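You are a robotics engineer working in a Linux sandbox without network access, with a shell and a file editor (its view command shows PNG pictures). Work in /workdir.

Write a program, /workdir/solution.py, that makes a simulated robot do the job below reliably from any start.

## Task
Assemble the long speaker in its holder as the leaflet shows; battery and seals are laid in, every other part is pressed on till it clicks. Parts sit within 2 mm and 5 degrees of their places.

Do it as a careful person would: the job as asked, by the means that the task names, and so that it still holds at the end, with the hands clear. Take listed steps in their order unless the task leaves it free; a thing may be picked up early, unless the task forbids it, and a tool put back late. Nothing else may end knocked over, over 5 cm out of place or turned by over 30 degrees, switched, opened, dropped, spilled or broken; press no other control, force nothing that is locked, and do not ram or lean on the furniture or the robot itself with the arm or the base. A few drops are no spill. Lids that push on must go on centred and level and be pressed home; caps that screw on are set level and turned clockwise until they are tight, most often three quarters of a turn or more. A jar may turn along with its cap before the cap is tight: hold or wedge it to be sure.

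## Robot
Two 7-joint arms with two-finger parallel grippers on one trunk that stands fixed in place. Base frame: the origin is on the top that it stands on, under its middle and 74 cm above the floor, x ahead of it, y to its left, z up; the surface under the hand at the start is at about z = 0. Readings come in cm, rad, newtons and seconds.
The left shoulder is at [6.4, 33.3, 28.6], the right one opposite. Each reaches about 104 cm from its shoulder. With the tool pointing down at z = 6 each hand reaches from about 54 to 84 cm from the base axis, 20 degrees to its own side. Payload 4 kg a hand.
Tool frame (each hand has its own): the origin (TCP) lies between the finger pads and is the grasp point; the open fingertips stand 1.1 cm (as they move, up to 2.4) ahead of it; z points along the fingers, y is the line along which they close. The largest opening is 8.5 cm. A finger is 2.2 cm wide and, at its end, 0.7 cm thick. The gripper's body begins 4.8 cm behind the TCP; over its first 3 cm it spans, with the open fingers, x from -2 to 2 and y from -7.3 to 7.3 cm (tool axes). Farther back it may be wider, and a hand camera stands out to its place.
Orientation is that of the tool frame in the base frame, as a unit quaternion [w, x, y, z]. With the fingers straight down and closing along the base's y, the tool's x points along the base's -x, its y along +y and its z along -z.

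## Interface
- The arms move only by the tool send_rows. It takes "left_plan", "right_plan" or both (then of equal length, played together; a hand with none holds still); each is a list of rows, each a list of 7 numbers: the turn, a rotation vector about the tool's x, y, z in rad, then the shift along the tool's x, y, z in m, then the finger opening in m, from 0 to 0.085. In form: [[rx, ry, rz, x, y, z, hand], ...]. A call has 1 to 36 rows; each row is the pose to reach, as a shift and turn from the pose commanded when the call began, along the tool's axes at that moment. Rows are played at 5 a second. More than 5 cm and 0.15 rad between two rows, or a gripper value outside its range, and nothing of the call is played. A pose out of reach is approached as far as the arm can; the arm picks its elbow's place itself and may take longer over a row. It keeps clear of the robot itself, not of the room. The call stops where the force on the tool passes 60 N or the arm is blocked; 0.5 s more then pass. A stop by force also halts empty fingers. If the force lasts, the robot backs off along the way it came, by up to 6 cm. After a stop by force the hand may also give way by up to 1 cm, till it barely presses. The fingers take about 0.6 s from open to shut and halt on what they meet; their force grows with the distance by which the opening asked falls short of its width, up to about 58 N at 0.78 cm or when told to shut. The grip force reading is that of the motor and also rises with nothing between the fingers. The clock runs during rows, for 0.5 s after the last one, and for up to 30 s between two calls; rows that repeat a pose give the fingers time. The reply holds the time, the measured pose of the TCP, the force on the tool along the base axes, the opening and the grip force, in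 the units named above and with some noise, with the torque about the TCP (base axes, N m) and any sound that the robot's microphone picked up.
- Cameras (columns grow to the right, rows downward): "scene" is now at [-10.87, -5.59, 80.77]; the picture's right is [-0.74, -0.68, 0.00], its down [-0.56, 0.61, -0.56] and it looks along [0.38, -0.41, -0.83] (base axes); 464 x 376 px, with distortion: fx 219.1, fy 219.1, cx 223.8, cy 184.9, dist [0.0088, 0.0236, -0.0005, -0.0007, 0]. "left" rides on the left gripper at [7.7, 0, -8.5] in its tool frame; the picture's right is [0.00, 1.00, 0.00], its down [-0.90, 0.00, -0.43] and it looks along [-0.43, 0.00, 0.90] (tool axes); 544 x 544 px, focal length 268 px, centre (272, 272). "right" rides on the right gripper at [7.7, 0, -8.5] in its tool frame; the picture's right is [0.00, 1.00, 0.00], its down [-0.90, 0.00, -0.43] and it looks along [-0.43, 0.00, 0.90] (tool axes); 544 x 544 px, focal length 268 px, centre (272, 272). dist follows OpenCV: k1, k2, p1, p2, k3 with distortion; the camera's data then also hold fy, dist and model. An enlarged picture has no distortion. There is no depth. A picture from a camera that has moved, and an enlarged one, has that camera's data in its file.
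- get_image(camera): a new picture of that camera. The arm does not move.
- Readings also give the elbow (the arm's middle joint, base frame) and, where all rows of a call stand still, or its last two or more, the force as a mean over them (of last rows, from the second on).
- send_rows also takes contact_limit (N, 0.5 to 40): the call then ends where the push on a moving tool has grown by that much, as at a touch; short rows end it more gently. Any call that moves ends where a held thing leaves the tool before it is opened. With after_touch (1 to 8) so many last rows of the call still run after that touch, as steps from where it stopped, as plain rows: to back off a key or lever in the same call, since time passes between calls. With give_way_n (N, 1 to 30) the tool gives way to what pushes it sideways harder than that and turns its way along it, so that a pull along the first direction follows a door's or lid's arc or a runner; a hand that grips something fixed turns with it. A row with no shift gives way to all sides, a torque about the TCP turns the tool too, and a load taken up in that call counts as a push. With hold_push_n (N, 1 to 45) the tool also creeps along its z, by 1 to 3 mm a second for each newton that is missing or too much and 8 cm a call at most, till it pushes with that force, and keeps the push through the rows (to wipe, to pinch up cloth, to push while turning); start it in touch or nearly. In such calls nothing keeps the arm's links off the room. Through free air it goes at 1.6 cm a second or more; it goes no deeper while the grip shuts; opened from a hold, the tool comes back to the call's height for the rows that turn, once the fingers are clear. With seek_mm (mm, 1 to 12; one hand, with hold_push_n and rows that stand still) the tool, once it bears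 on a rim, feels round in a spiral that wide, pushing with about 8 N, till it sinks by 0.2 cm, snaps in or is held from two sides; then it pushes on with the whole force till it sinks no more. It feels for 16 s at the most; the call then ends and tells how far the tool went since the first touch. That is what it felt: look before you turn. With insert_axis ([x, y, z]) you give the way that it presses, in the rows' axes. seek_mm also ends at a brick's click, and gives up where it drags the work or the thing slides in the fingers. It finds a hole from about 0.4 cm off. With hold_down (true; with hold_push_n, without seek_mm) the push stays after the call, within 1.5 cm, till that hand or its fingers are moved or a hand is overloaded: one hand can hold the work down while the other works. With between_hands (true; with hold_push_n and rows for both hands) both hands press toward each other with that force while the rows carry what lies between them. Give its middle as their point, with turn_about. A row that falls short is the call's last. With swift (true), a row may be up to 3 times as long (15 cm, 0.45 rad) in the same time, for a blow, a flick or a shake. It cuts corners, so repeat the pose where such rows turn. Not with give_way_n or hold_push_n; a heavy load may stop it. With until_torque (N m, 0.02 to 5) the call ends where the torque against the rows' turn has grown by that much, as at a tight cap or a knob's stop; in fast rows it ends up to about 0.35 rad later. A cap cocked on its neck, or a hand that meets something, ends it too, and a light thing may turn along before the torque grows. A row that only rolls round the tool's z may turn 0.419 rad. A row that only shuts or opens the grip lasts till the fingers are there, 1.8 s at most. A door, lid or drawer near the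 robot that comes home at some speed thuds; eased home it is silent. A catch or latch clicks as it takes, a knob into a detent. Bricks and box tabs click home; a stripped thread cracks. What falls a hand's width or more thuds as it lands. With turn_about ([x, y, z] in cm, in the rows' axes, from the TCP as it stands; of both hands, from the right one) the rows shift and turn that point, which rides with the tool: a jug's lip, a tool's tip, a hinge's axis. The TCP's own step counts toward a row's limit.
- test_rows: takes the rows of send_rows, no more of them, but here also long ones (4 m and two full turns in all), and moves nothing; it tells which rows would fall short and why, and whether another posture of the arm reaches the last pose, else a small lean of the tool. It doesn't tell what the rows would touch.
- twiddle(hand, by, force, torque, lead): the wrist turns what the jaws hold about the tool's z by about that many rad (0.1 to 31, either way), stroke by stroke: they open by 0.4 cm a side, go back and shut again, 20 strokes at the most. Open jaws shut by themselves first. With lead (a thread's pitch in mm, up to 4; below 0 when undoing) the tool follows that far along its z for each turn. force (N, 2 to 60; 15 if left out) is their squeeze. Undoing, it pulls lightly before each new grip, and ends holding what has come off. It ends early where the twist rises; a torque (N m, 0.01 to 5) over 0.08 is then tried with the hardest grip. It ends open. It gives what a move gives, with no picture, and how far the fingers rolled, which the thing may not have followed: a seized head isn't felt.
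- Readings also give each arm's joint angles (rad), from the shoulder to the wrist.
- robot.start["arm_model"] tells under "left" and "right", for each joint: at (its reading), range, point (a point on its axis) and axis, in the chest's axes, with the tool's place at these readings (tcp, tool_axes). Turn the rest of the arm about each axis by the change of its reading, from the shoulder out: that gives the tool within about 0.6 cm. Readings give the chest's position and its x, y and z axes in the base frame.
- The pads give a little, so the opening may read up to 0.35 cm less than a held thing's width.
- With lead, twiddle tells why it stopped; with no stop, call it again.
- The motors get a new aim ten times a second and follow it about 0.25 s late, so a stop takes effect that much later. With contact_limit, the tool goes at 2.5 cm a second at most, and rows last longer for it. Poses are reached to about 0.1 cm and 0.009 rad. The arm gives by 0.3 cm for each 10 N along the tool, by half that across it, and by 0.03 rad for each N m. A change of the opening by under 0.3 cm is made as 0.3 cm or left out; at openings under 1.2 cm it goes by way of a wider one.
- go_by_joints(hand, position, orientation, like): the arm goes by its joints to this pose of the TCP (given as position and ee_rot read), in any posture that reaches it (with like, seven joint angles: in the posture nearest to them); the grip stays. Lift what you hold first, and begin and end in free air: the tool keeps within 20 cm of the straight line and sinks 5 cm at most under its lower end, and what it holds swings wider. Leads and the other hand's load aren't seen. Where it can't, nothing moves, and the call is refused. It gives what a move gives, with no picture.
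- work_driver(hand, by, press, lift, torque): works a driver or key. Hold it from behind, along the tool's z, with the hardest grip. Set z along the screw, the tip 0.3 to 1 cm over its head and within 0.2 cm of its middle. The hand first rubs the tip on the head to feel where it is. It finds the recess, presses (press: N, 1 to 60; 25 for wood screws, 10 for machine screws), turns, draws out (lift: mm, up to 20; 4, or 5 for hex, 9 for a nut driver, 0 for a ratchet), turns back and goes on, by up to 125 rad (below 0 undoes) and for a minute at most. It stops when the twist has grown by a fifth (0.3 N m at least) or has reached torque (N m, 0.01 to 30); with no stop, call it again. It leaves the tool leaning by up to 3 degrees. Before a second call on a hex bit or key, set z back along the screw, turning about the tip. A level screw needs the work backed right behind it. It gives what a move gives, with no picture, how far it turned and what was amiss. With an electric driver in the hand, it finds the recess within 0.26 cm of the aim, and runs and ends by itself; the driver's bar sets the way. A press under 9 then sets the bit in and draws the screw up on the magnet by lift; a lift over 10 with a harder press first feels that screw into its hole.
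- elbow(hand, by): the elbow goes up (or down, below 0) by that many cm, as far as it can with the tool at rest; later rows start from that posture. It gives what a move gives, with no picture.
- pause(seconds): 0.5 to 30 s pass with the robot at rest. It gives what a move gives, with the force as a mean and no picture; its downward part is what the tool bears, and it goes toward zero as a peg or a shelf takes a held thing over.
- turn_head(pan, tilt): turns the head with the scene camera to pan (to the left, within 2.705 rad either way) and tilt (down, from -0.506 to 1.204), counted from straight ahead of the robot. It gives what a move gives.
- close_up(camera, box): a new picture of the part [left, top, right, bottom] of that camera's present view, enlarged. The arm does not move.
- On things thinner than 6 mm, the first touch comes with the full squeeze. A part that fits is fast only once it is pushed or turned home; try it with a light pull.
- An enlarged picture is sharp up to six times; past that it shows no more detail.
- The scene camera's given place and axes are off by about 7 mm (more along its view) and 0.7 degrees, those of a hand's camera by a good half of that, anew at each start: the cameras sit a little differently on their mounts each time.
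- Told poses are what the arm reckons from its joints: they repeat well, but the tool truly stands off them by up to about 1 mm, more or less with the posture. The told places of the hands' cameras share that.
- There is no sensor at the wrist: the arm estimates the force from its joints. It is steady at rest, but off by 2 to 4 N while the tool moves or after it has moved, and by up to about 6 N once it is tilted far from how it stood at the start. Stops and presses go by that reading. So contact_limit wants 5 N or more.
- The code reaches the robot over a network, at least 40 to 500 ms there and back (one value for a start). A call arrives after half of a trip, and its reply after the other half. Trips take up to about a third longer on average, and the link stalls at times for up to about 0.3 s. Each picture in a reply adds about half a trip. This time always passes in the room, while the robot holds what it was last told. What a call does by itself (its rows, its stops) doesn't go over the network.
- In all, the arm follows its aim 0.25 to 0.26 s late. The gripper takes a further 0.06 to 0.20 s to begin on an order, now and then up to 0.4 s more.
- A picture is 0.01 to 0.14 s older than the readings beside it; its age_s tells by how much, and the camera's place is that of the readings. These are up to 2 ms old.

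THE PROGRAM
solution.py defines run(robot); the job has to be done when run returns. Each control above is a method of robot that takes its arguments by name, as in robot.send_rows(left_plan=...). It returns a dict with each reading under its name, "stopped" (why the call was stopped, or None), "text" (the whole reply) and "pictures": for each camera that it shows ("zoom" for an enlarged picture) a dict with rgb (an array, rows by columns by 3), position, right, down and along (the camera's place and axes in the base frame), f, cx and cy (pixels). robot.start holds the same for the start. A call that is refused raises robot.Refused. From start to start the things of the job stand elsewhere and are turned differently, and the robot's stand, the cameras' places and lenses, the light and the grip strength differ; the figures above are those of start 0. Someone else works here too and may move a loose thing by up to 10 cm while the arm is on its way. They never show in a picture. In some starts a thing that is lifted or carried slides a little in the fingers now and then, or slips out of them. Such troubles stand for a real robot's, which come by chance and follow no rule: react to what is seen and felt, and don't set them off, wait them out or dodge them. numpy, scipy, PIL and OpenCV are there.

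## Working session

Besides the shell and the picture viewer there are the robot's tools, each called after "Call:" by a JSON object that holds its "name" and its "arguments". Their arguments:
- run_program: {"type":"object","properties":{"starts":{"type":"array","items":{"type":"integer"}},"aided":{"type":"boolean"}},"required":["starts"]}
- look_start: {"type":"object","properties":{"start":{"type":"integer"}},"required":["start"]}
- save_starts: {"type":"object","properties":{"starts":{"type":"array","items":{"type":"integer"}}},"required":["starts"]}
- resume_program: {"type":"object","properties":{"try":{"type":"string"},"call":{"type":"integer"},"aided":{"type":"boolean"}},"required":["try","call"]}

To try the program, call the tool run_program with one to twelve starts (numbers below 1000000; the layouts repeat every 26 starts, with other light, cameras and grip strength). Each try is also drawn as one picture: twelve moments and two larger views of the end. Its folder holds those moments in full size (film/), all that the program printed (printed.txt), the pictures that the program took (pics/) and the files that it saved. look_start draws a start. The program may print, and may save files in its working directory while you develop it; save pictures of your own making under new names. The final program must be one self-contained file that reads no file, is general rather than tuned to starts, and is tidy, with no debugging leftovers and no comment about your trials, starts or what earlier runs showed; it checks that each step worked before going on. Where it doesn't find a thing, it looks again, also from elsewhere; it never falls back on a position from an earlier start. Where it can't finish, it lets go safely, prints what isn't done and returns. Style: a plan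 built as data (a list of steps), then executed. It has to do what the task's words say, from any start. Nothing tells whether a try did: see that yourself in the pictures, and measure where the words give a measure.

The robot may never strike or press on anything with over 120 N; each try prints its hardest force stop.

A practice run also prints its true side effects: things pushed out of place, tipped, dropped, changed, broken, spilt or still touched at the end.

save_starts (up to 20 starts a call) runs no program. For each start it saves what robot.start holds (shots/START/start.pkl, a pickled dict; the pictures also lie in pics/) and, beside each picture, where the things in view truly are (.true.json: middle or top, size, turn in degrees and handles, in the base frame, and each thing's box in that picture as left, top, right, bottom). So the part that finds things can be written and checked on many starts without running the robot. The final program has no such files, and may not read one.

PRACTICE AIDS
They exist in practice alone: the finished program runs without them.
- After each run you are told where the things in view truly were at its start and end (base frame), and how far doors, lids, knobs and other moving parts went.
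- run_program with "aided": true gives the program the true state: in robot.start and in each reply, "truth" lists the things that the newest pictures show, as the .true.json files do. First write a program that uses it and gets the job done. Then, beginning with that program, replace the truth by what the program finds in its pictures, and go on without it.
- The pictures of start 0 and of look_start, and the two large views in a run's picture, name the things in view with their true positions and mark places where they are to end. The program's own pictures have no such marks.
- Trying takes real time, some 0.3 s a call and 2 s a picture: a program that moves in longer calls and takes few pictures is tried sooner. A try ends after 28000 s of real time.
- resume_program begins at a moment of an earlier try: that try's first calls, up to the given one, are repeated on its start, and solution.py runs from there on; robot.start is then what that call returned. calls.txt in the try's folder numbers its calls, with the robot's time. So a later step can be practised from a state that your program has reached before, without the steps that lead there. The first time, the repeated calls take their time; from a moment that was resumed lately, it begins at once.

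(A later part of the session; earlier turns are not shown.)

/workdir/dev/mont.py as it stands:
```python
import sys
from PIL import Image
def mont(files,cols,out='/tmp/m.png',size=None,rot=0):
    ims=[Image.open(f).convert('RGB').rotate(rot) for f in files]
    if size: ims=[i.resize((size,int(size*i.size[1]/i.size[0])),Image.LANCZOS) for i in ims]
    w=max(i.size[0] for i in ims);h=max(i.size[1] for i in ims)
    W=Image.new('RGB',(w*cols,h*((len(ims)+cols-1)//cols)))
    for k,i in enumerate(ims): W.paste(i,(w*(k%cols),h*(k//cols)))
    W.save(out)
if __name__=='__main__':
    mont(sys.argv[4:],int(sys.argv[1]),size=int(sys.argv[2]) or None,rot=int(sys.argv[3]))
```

View /tmp/m.png

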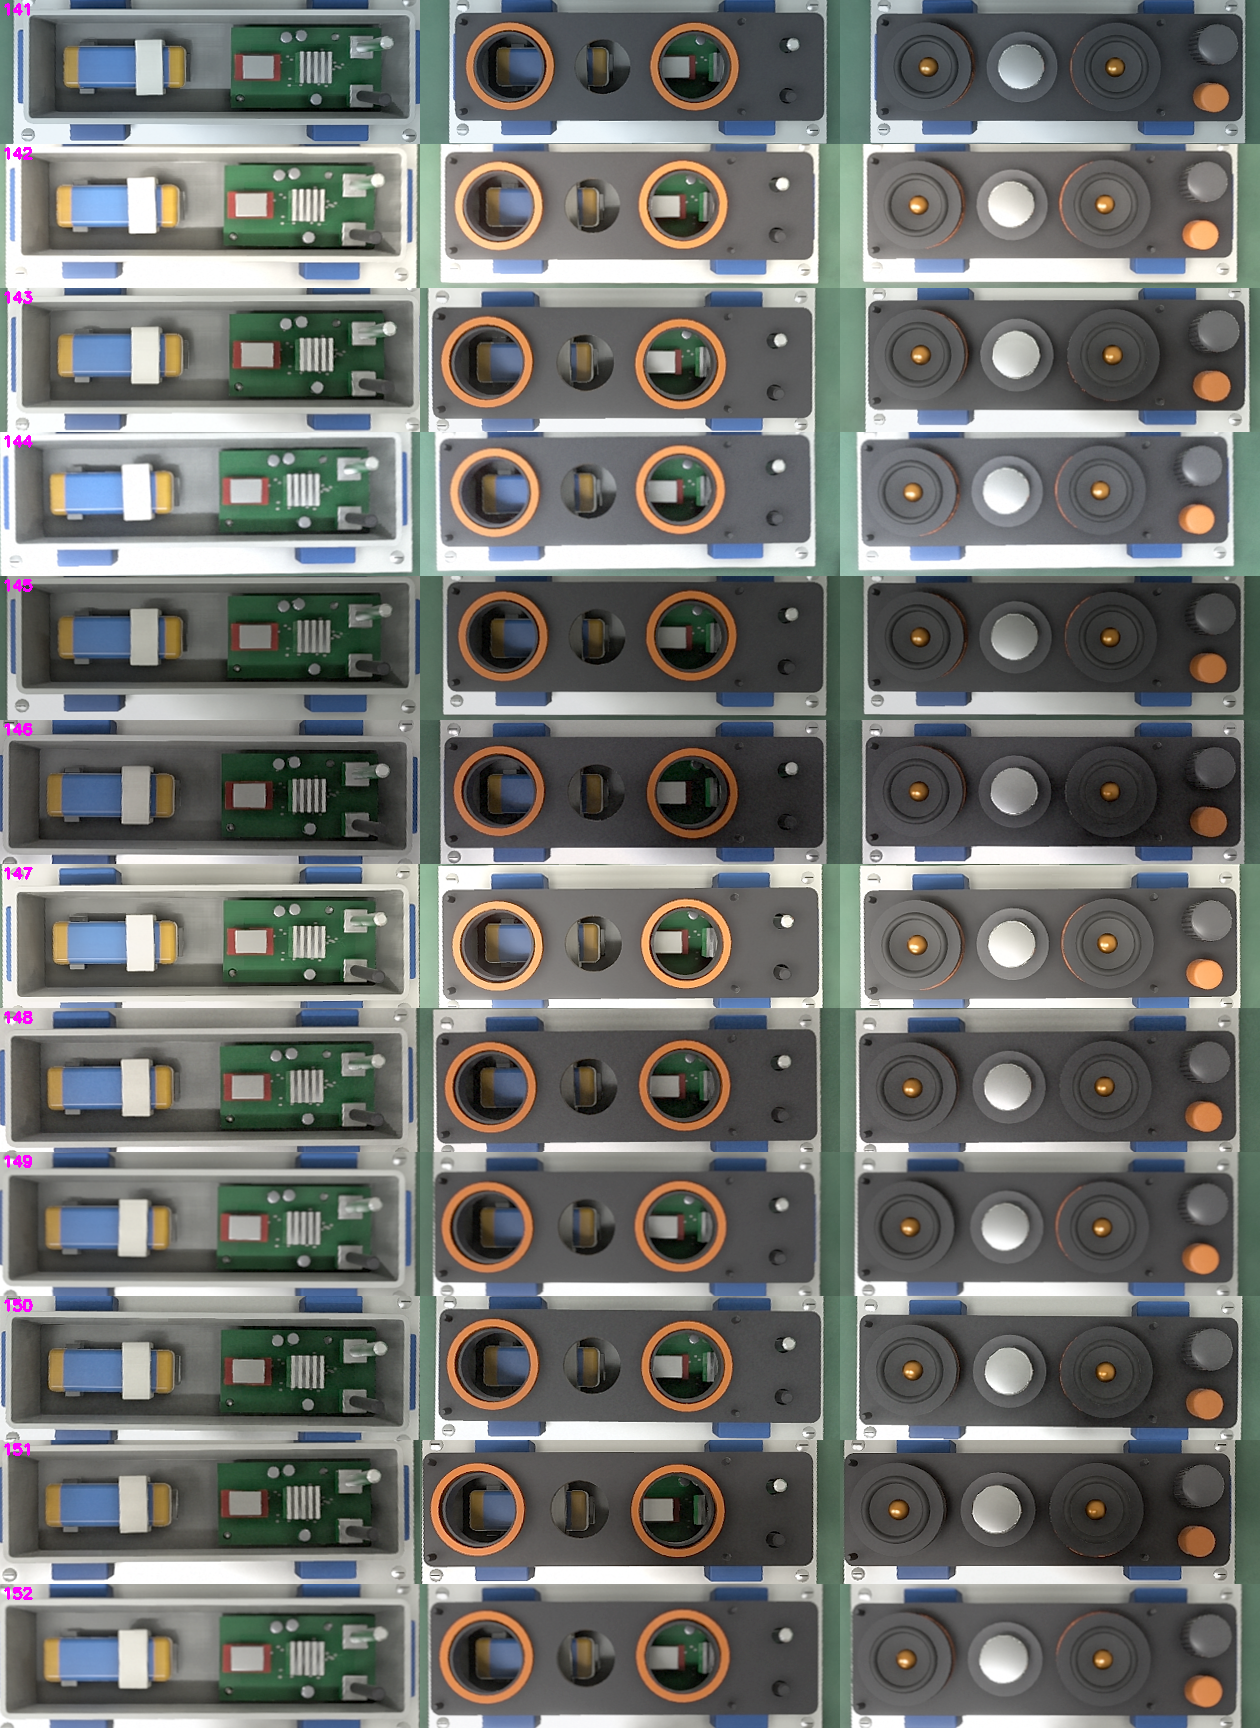

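```bash
cd /workdir && sed -n 258,348p runs/075_start150/calls.txt | tr '\n' ';' | cut -c1-2500; echo; ls runs/075_start150/pics | grep png | awk -F_ '$1>=260 && $1<=345' | tr '\n' ' '; echo; ls runs/075_start152/pics | grep png | awk -F_ '$1>=673' | tr '\n' ' '
```

```text
258 592.3 s send_rows;259 594.6 s go_by_joints;260 597.6 s go_by_joints;261 600.8 s go_by_joints;262 603.7 s go_by_joints;263 605.0 s send_rows;264 606.9 s send_rows;265 610.2 s go_by_joints;266 613.6 s go_by_joints;267 615.0 s send_rows;268 615.5 s close_up;269 618.3 s send_rows;270 620.1 s send_rows;271 621.6 s send_rows;272 622.0 s close_up;273 623.8 s send_rows;274 629.1 s send_rows;275 630.2 s send_rows;276 630.6 s close_up;277 631.5 s close_up;278 633.7 s send_rows;279 635.8 s send_rows;280 640.0 s send_rows;281 641.3 s send_rows;282 642.6 s send_rows;283 643.9 s send_rows;284 645.4 s send_rows;285 648.1 s send_rows;286 649.9 s send_rows;287 655.6 s go_by_joints;288 656.9 s send_rows;289 659.3 s send_rows;290 662.2 s send_rows;291 663.5 s send_rows;292 664.8 s send_rows;293 666.1 s send_rows;294 667.6 s send_rows;295 669.3 s send_rows;296 670.8 s send_rows;297 672.6 s go_by_joints;298 673.9 s send_rows;299 674.3 s close_up;300 677.8 s send_rows;301 682.1 s go_by_joints;302 683.7 s send_rows;303 684.1 s close_up;304 687.1 s send_rows;305 689.0 s send_rows;306 690.8 s send_rows;307 691.1 s close_up;308 693.1 s send_rows;309 697.3 s send_rows;310 700.6 s send_rows;311 701.0 s close_up;312 702.0 s close_up;313 704.9 s send_rows;314 706.0 s send_rows;315 710.4 s send_rows;316 711.7 s send_rows;317 713.0 s send_rows;318 714.5 s send_rows;319 717.1 s send_rows;320 718.6 s send_rows;321 727.8 s go_by_joints;322 729.1 s send_rows;323 731.5 s send_rows;324 734.2 s send_rows;325 735.5 s send_rows;326 736.8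 s send_rows;327 738.1 s send_rows;328 739.6 s send_rows;329 741.3 s send_rows;330 743.2 s send_rows;331 749.2 s go_by_joints;332 750.5 s send_rows;333 750.9 s close_up;334 763.3 s send_rows;335 767.1 s go_by_joints;336 768.6 s send_rows;337 769.0 s close_up;338 772.1 s send_rows;339 773.8 s send_rows;340 775.5 s send_rows;341 775.9 s close_up;342 777.9 s send_rows;343 783.4 s send_rows;344 784.7 s send_rows;345 790.0 s send_rows;346 791.2 s send_rows;347 792.5 s send_rows;348 792.9 s close_up;

260_zoom.png 270_zoom.png 280_zoom.png 281_zoom.png 282_zoom.png 283_zoom.png 289_zoom.png 312_zoom.png 316_zoom.png 320_zoom.png 321_zoom.png 345_zoom.png 
673_zoom.png 677_zoom.png 700_zoom.png 704_zoom.png 718_zoom.png 719_zoom.png 723_zoom.png 733_zoom.png 734_zoom.png 749_zoom.png 752_zoom.png 753_zoom.png 754_zoom.png 755_zoom.png 756_zoom.png 767_zoom.png 771_zoom.png 774_zoom.png 775_zoom.png 
```

```bash
cd /workdir && python dev/mont.py 6 210 0 $(for n in 260 270 280 281 282 283 289 312 316 320 321 345; do echo runs/075_start150/pics/${n}_zoom.png; done) $(for n in 673 677 700 704 718 719 723 733 734 749 752 753 754 755 756 767 771 775; do echo runs/075_start152/pics/${n}_zoom.png; done)
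```

```text
(no output)
```

View /tmp/m.png

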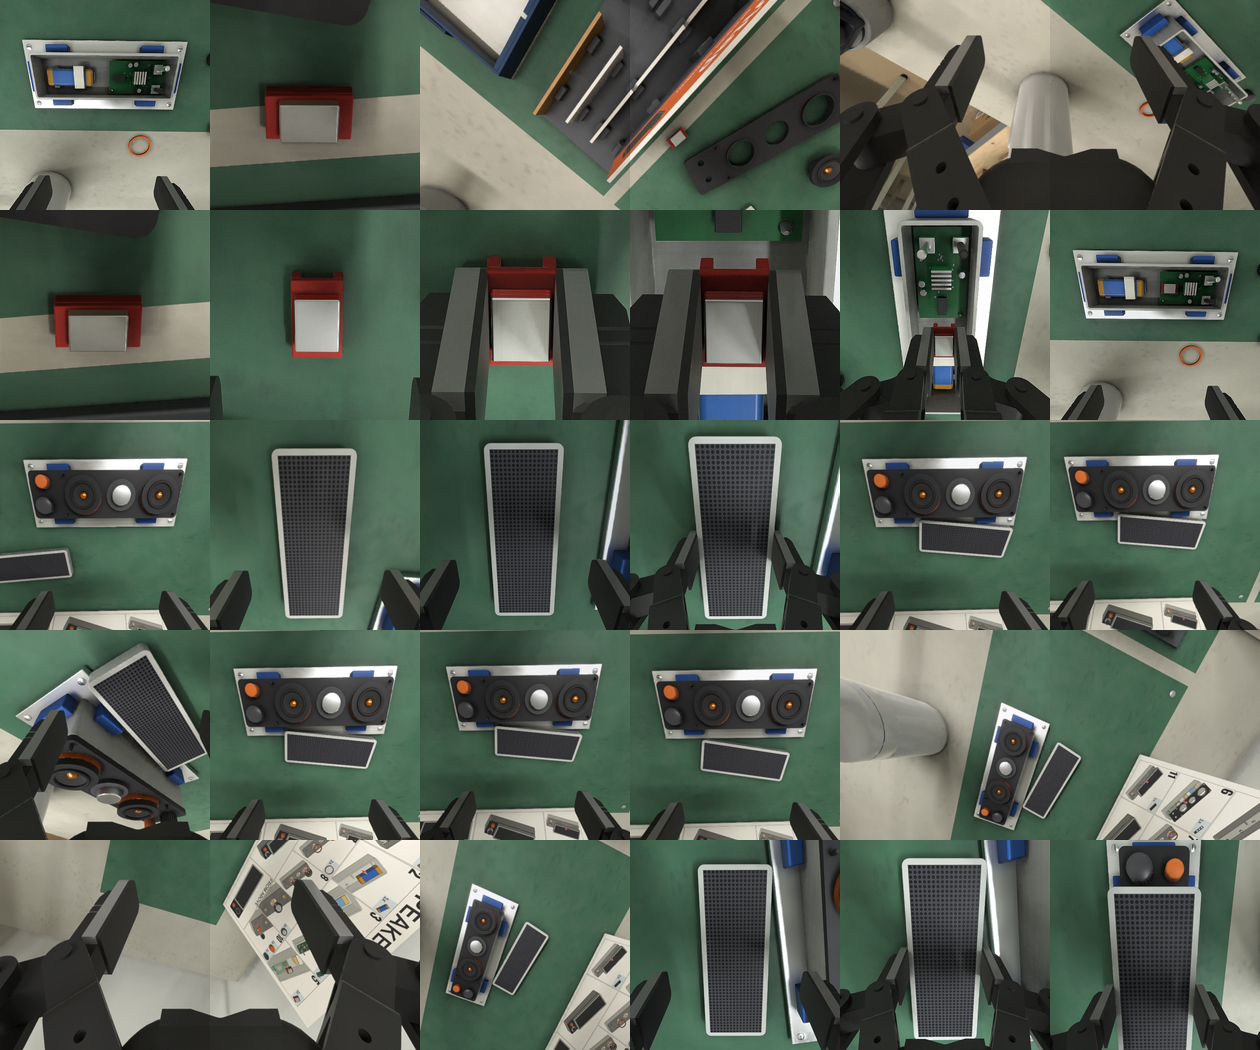

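```bash
cd /workdir; for d in runs/075_start*; do cmp -s solution.py $d/solution.py || echo "differs $d"; done; grep -n "^import\|^from" solution.py; echo ---; grep -n "#" solution.py | grep -v -- "# ------"; echo ---; grep -n -i "trial\|debug\|todo:\|truth\|aided\|earlier run\|open(\|\.save\|imwrite" solution.py; echo ---; grep -n "print(" solution.py; echo ---; grep -h -v "assembled" runs/075_start*/printed.txt | cut -c1-60 | sort | uniq -c
```

```text
10:from copy import copy
11:from dataclasses import astuple, dataclass, replace
12:from functools import cache, cached_property
13:from itertools import chain, islice, product, takewhile
15:import cv2
16:import numpy as np
17:from scipy import fft
18:from scipy.spatial.transform import Rotation
---
960:# The walls, the shelf and the neighbouring job, in the holder's frame.
1267:# For each colour: the logarithms of red and of blue over green (up to twice these), their leeway, and green's range.
1823:        self.spots, self.unseen = None, None  # places to search, and how much each still needs a look
1824:        self.tried = []  # places that have had an enlarged look in this search
1825:        self.shell = None  # the shell's frame as last sighted from close by, with its height and tilt
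1826:        self.before = None  # the outlook on the holder before this step, and the view from it
2030:        self.hold, self.picked_from = None, None  # the latest hold, and where the part lay that it took
2031:        self.failed_holds = []  # the holds with which this step has gone wrong
2032:        self.pressed_in_vain = False  # whether the part at the seat has to come out again
---
---
2489:                print(f"{step.name}: {trouble}")
2501:        print(f"Stopped: {trouble}")
2505:        print(f"While drawing back: {trouble}")
2507:    print(f"Not done: {', '.join(undone)}." if undone else "The speaker is assembled.")
---
      1 battery clip: it does not go in
      1 battery: it has slid in the fingers
      1 battery: it is no longer where it was
      1 battery: it is not between the fingers
      2 first seal: it is not between the fingers
      1 grille: it had to be drawn aside
      2 grille: it is not between the fingers
      1 module: it is no longer where it was
      1 module: the left hand did not arrive: stopped in row 3 (left
      1 second driver: it is not between the fingers
      1 second seal: it is not between the fingers
```

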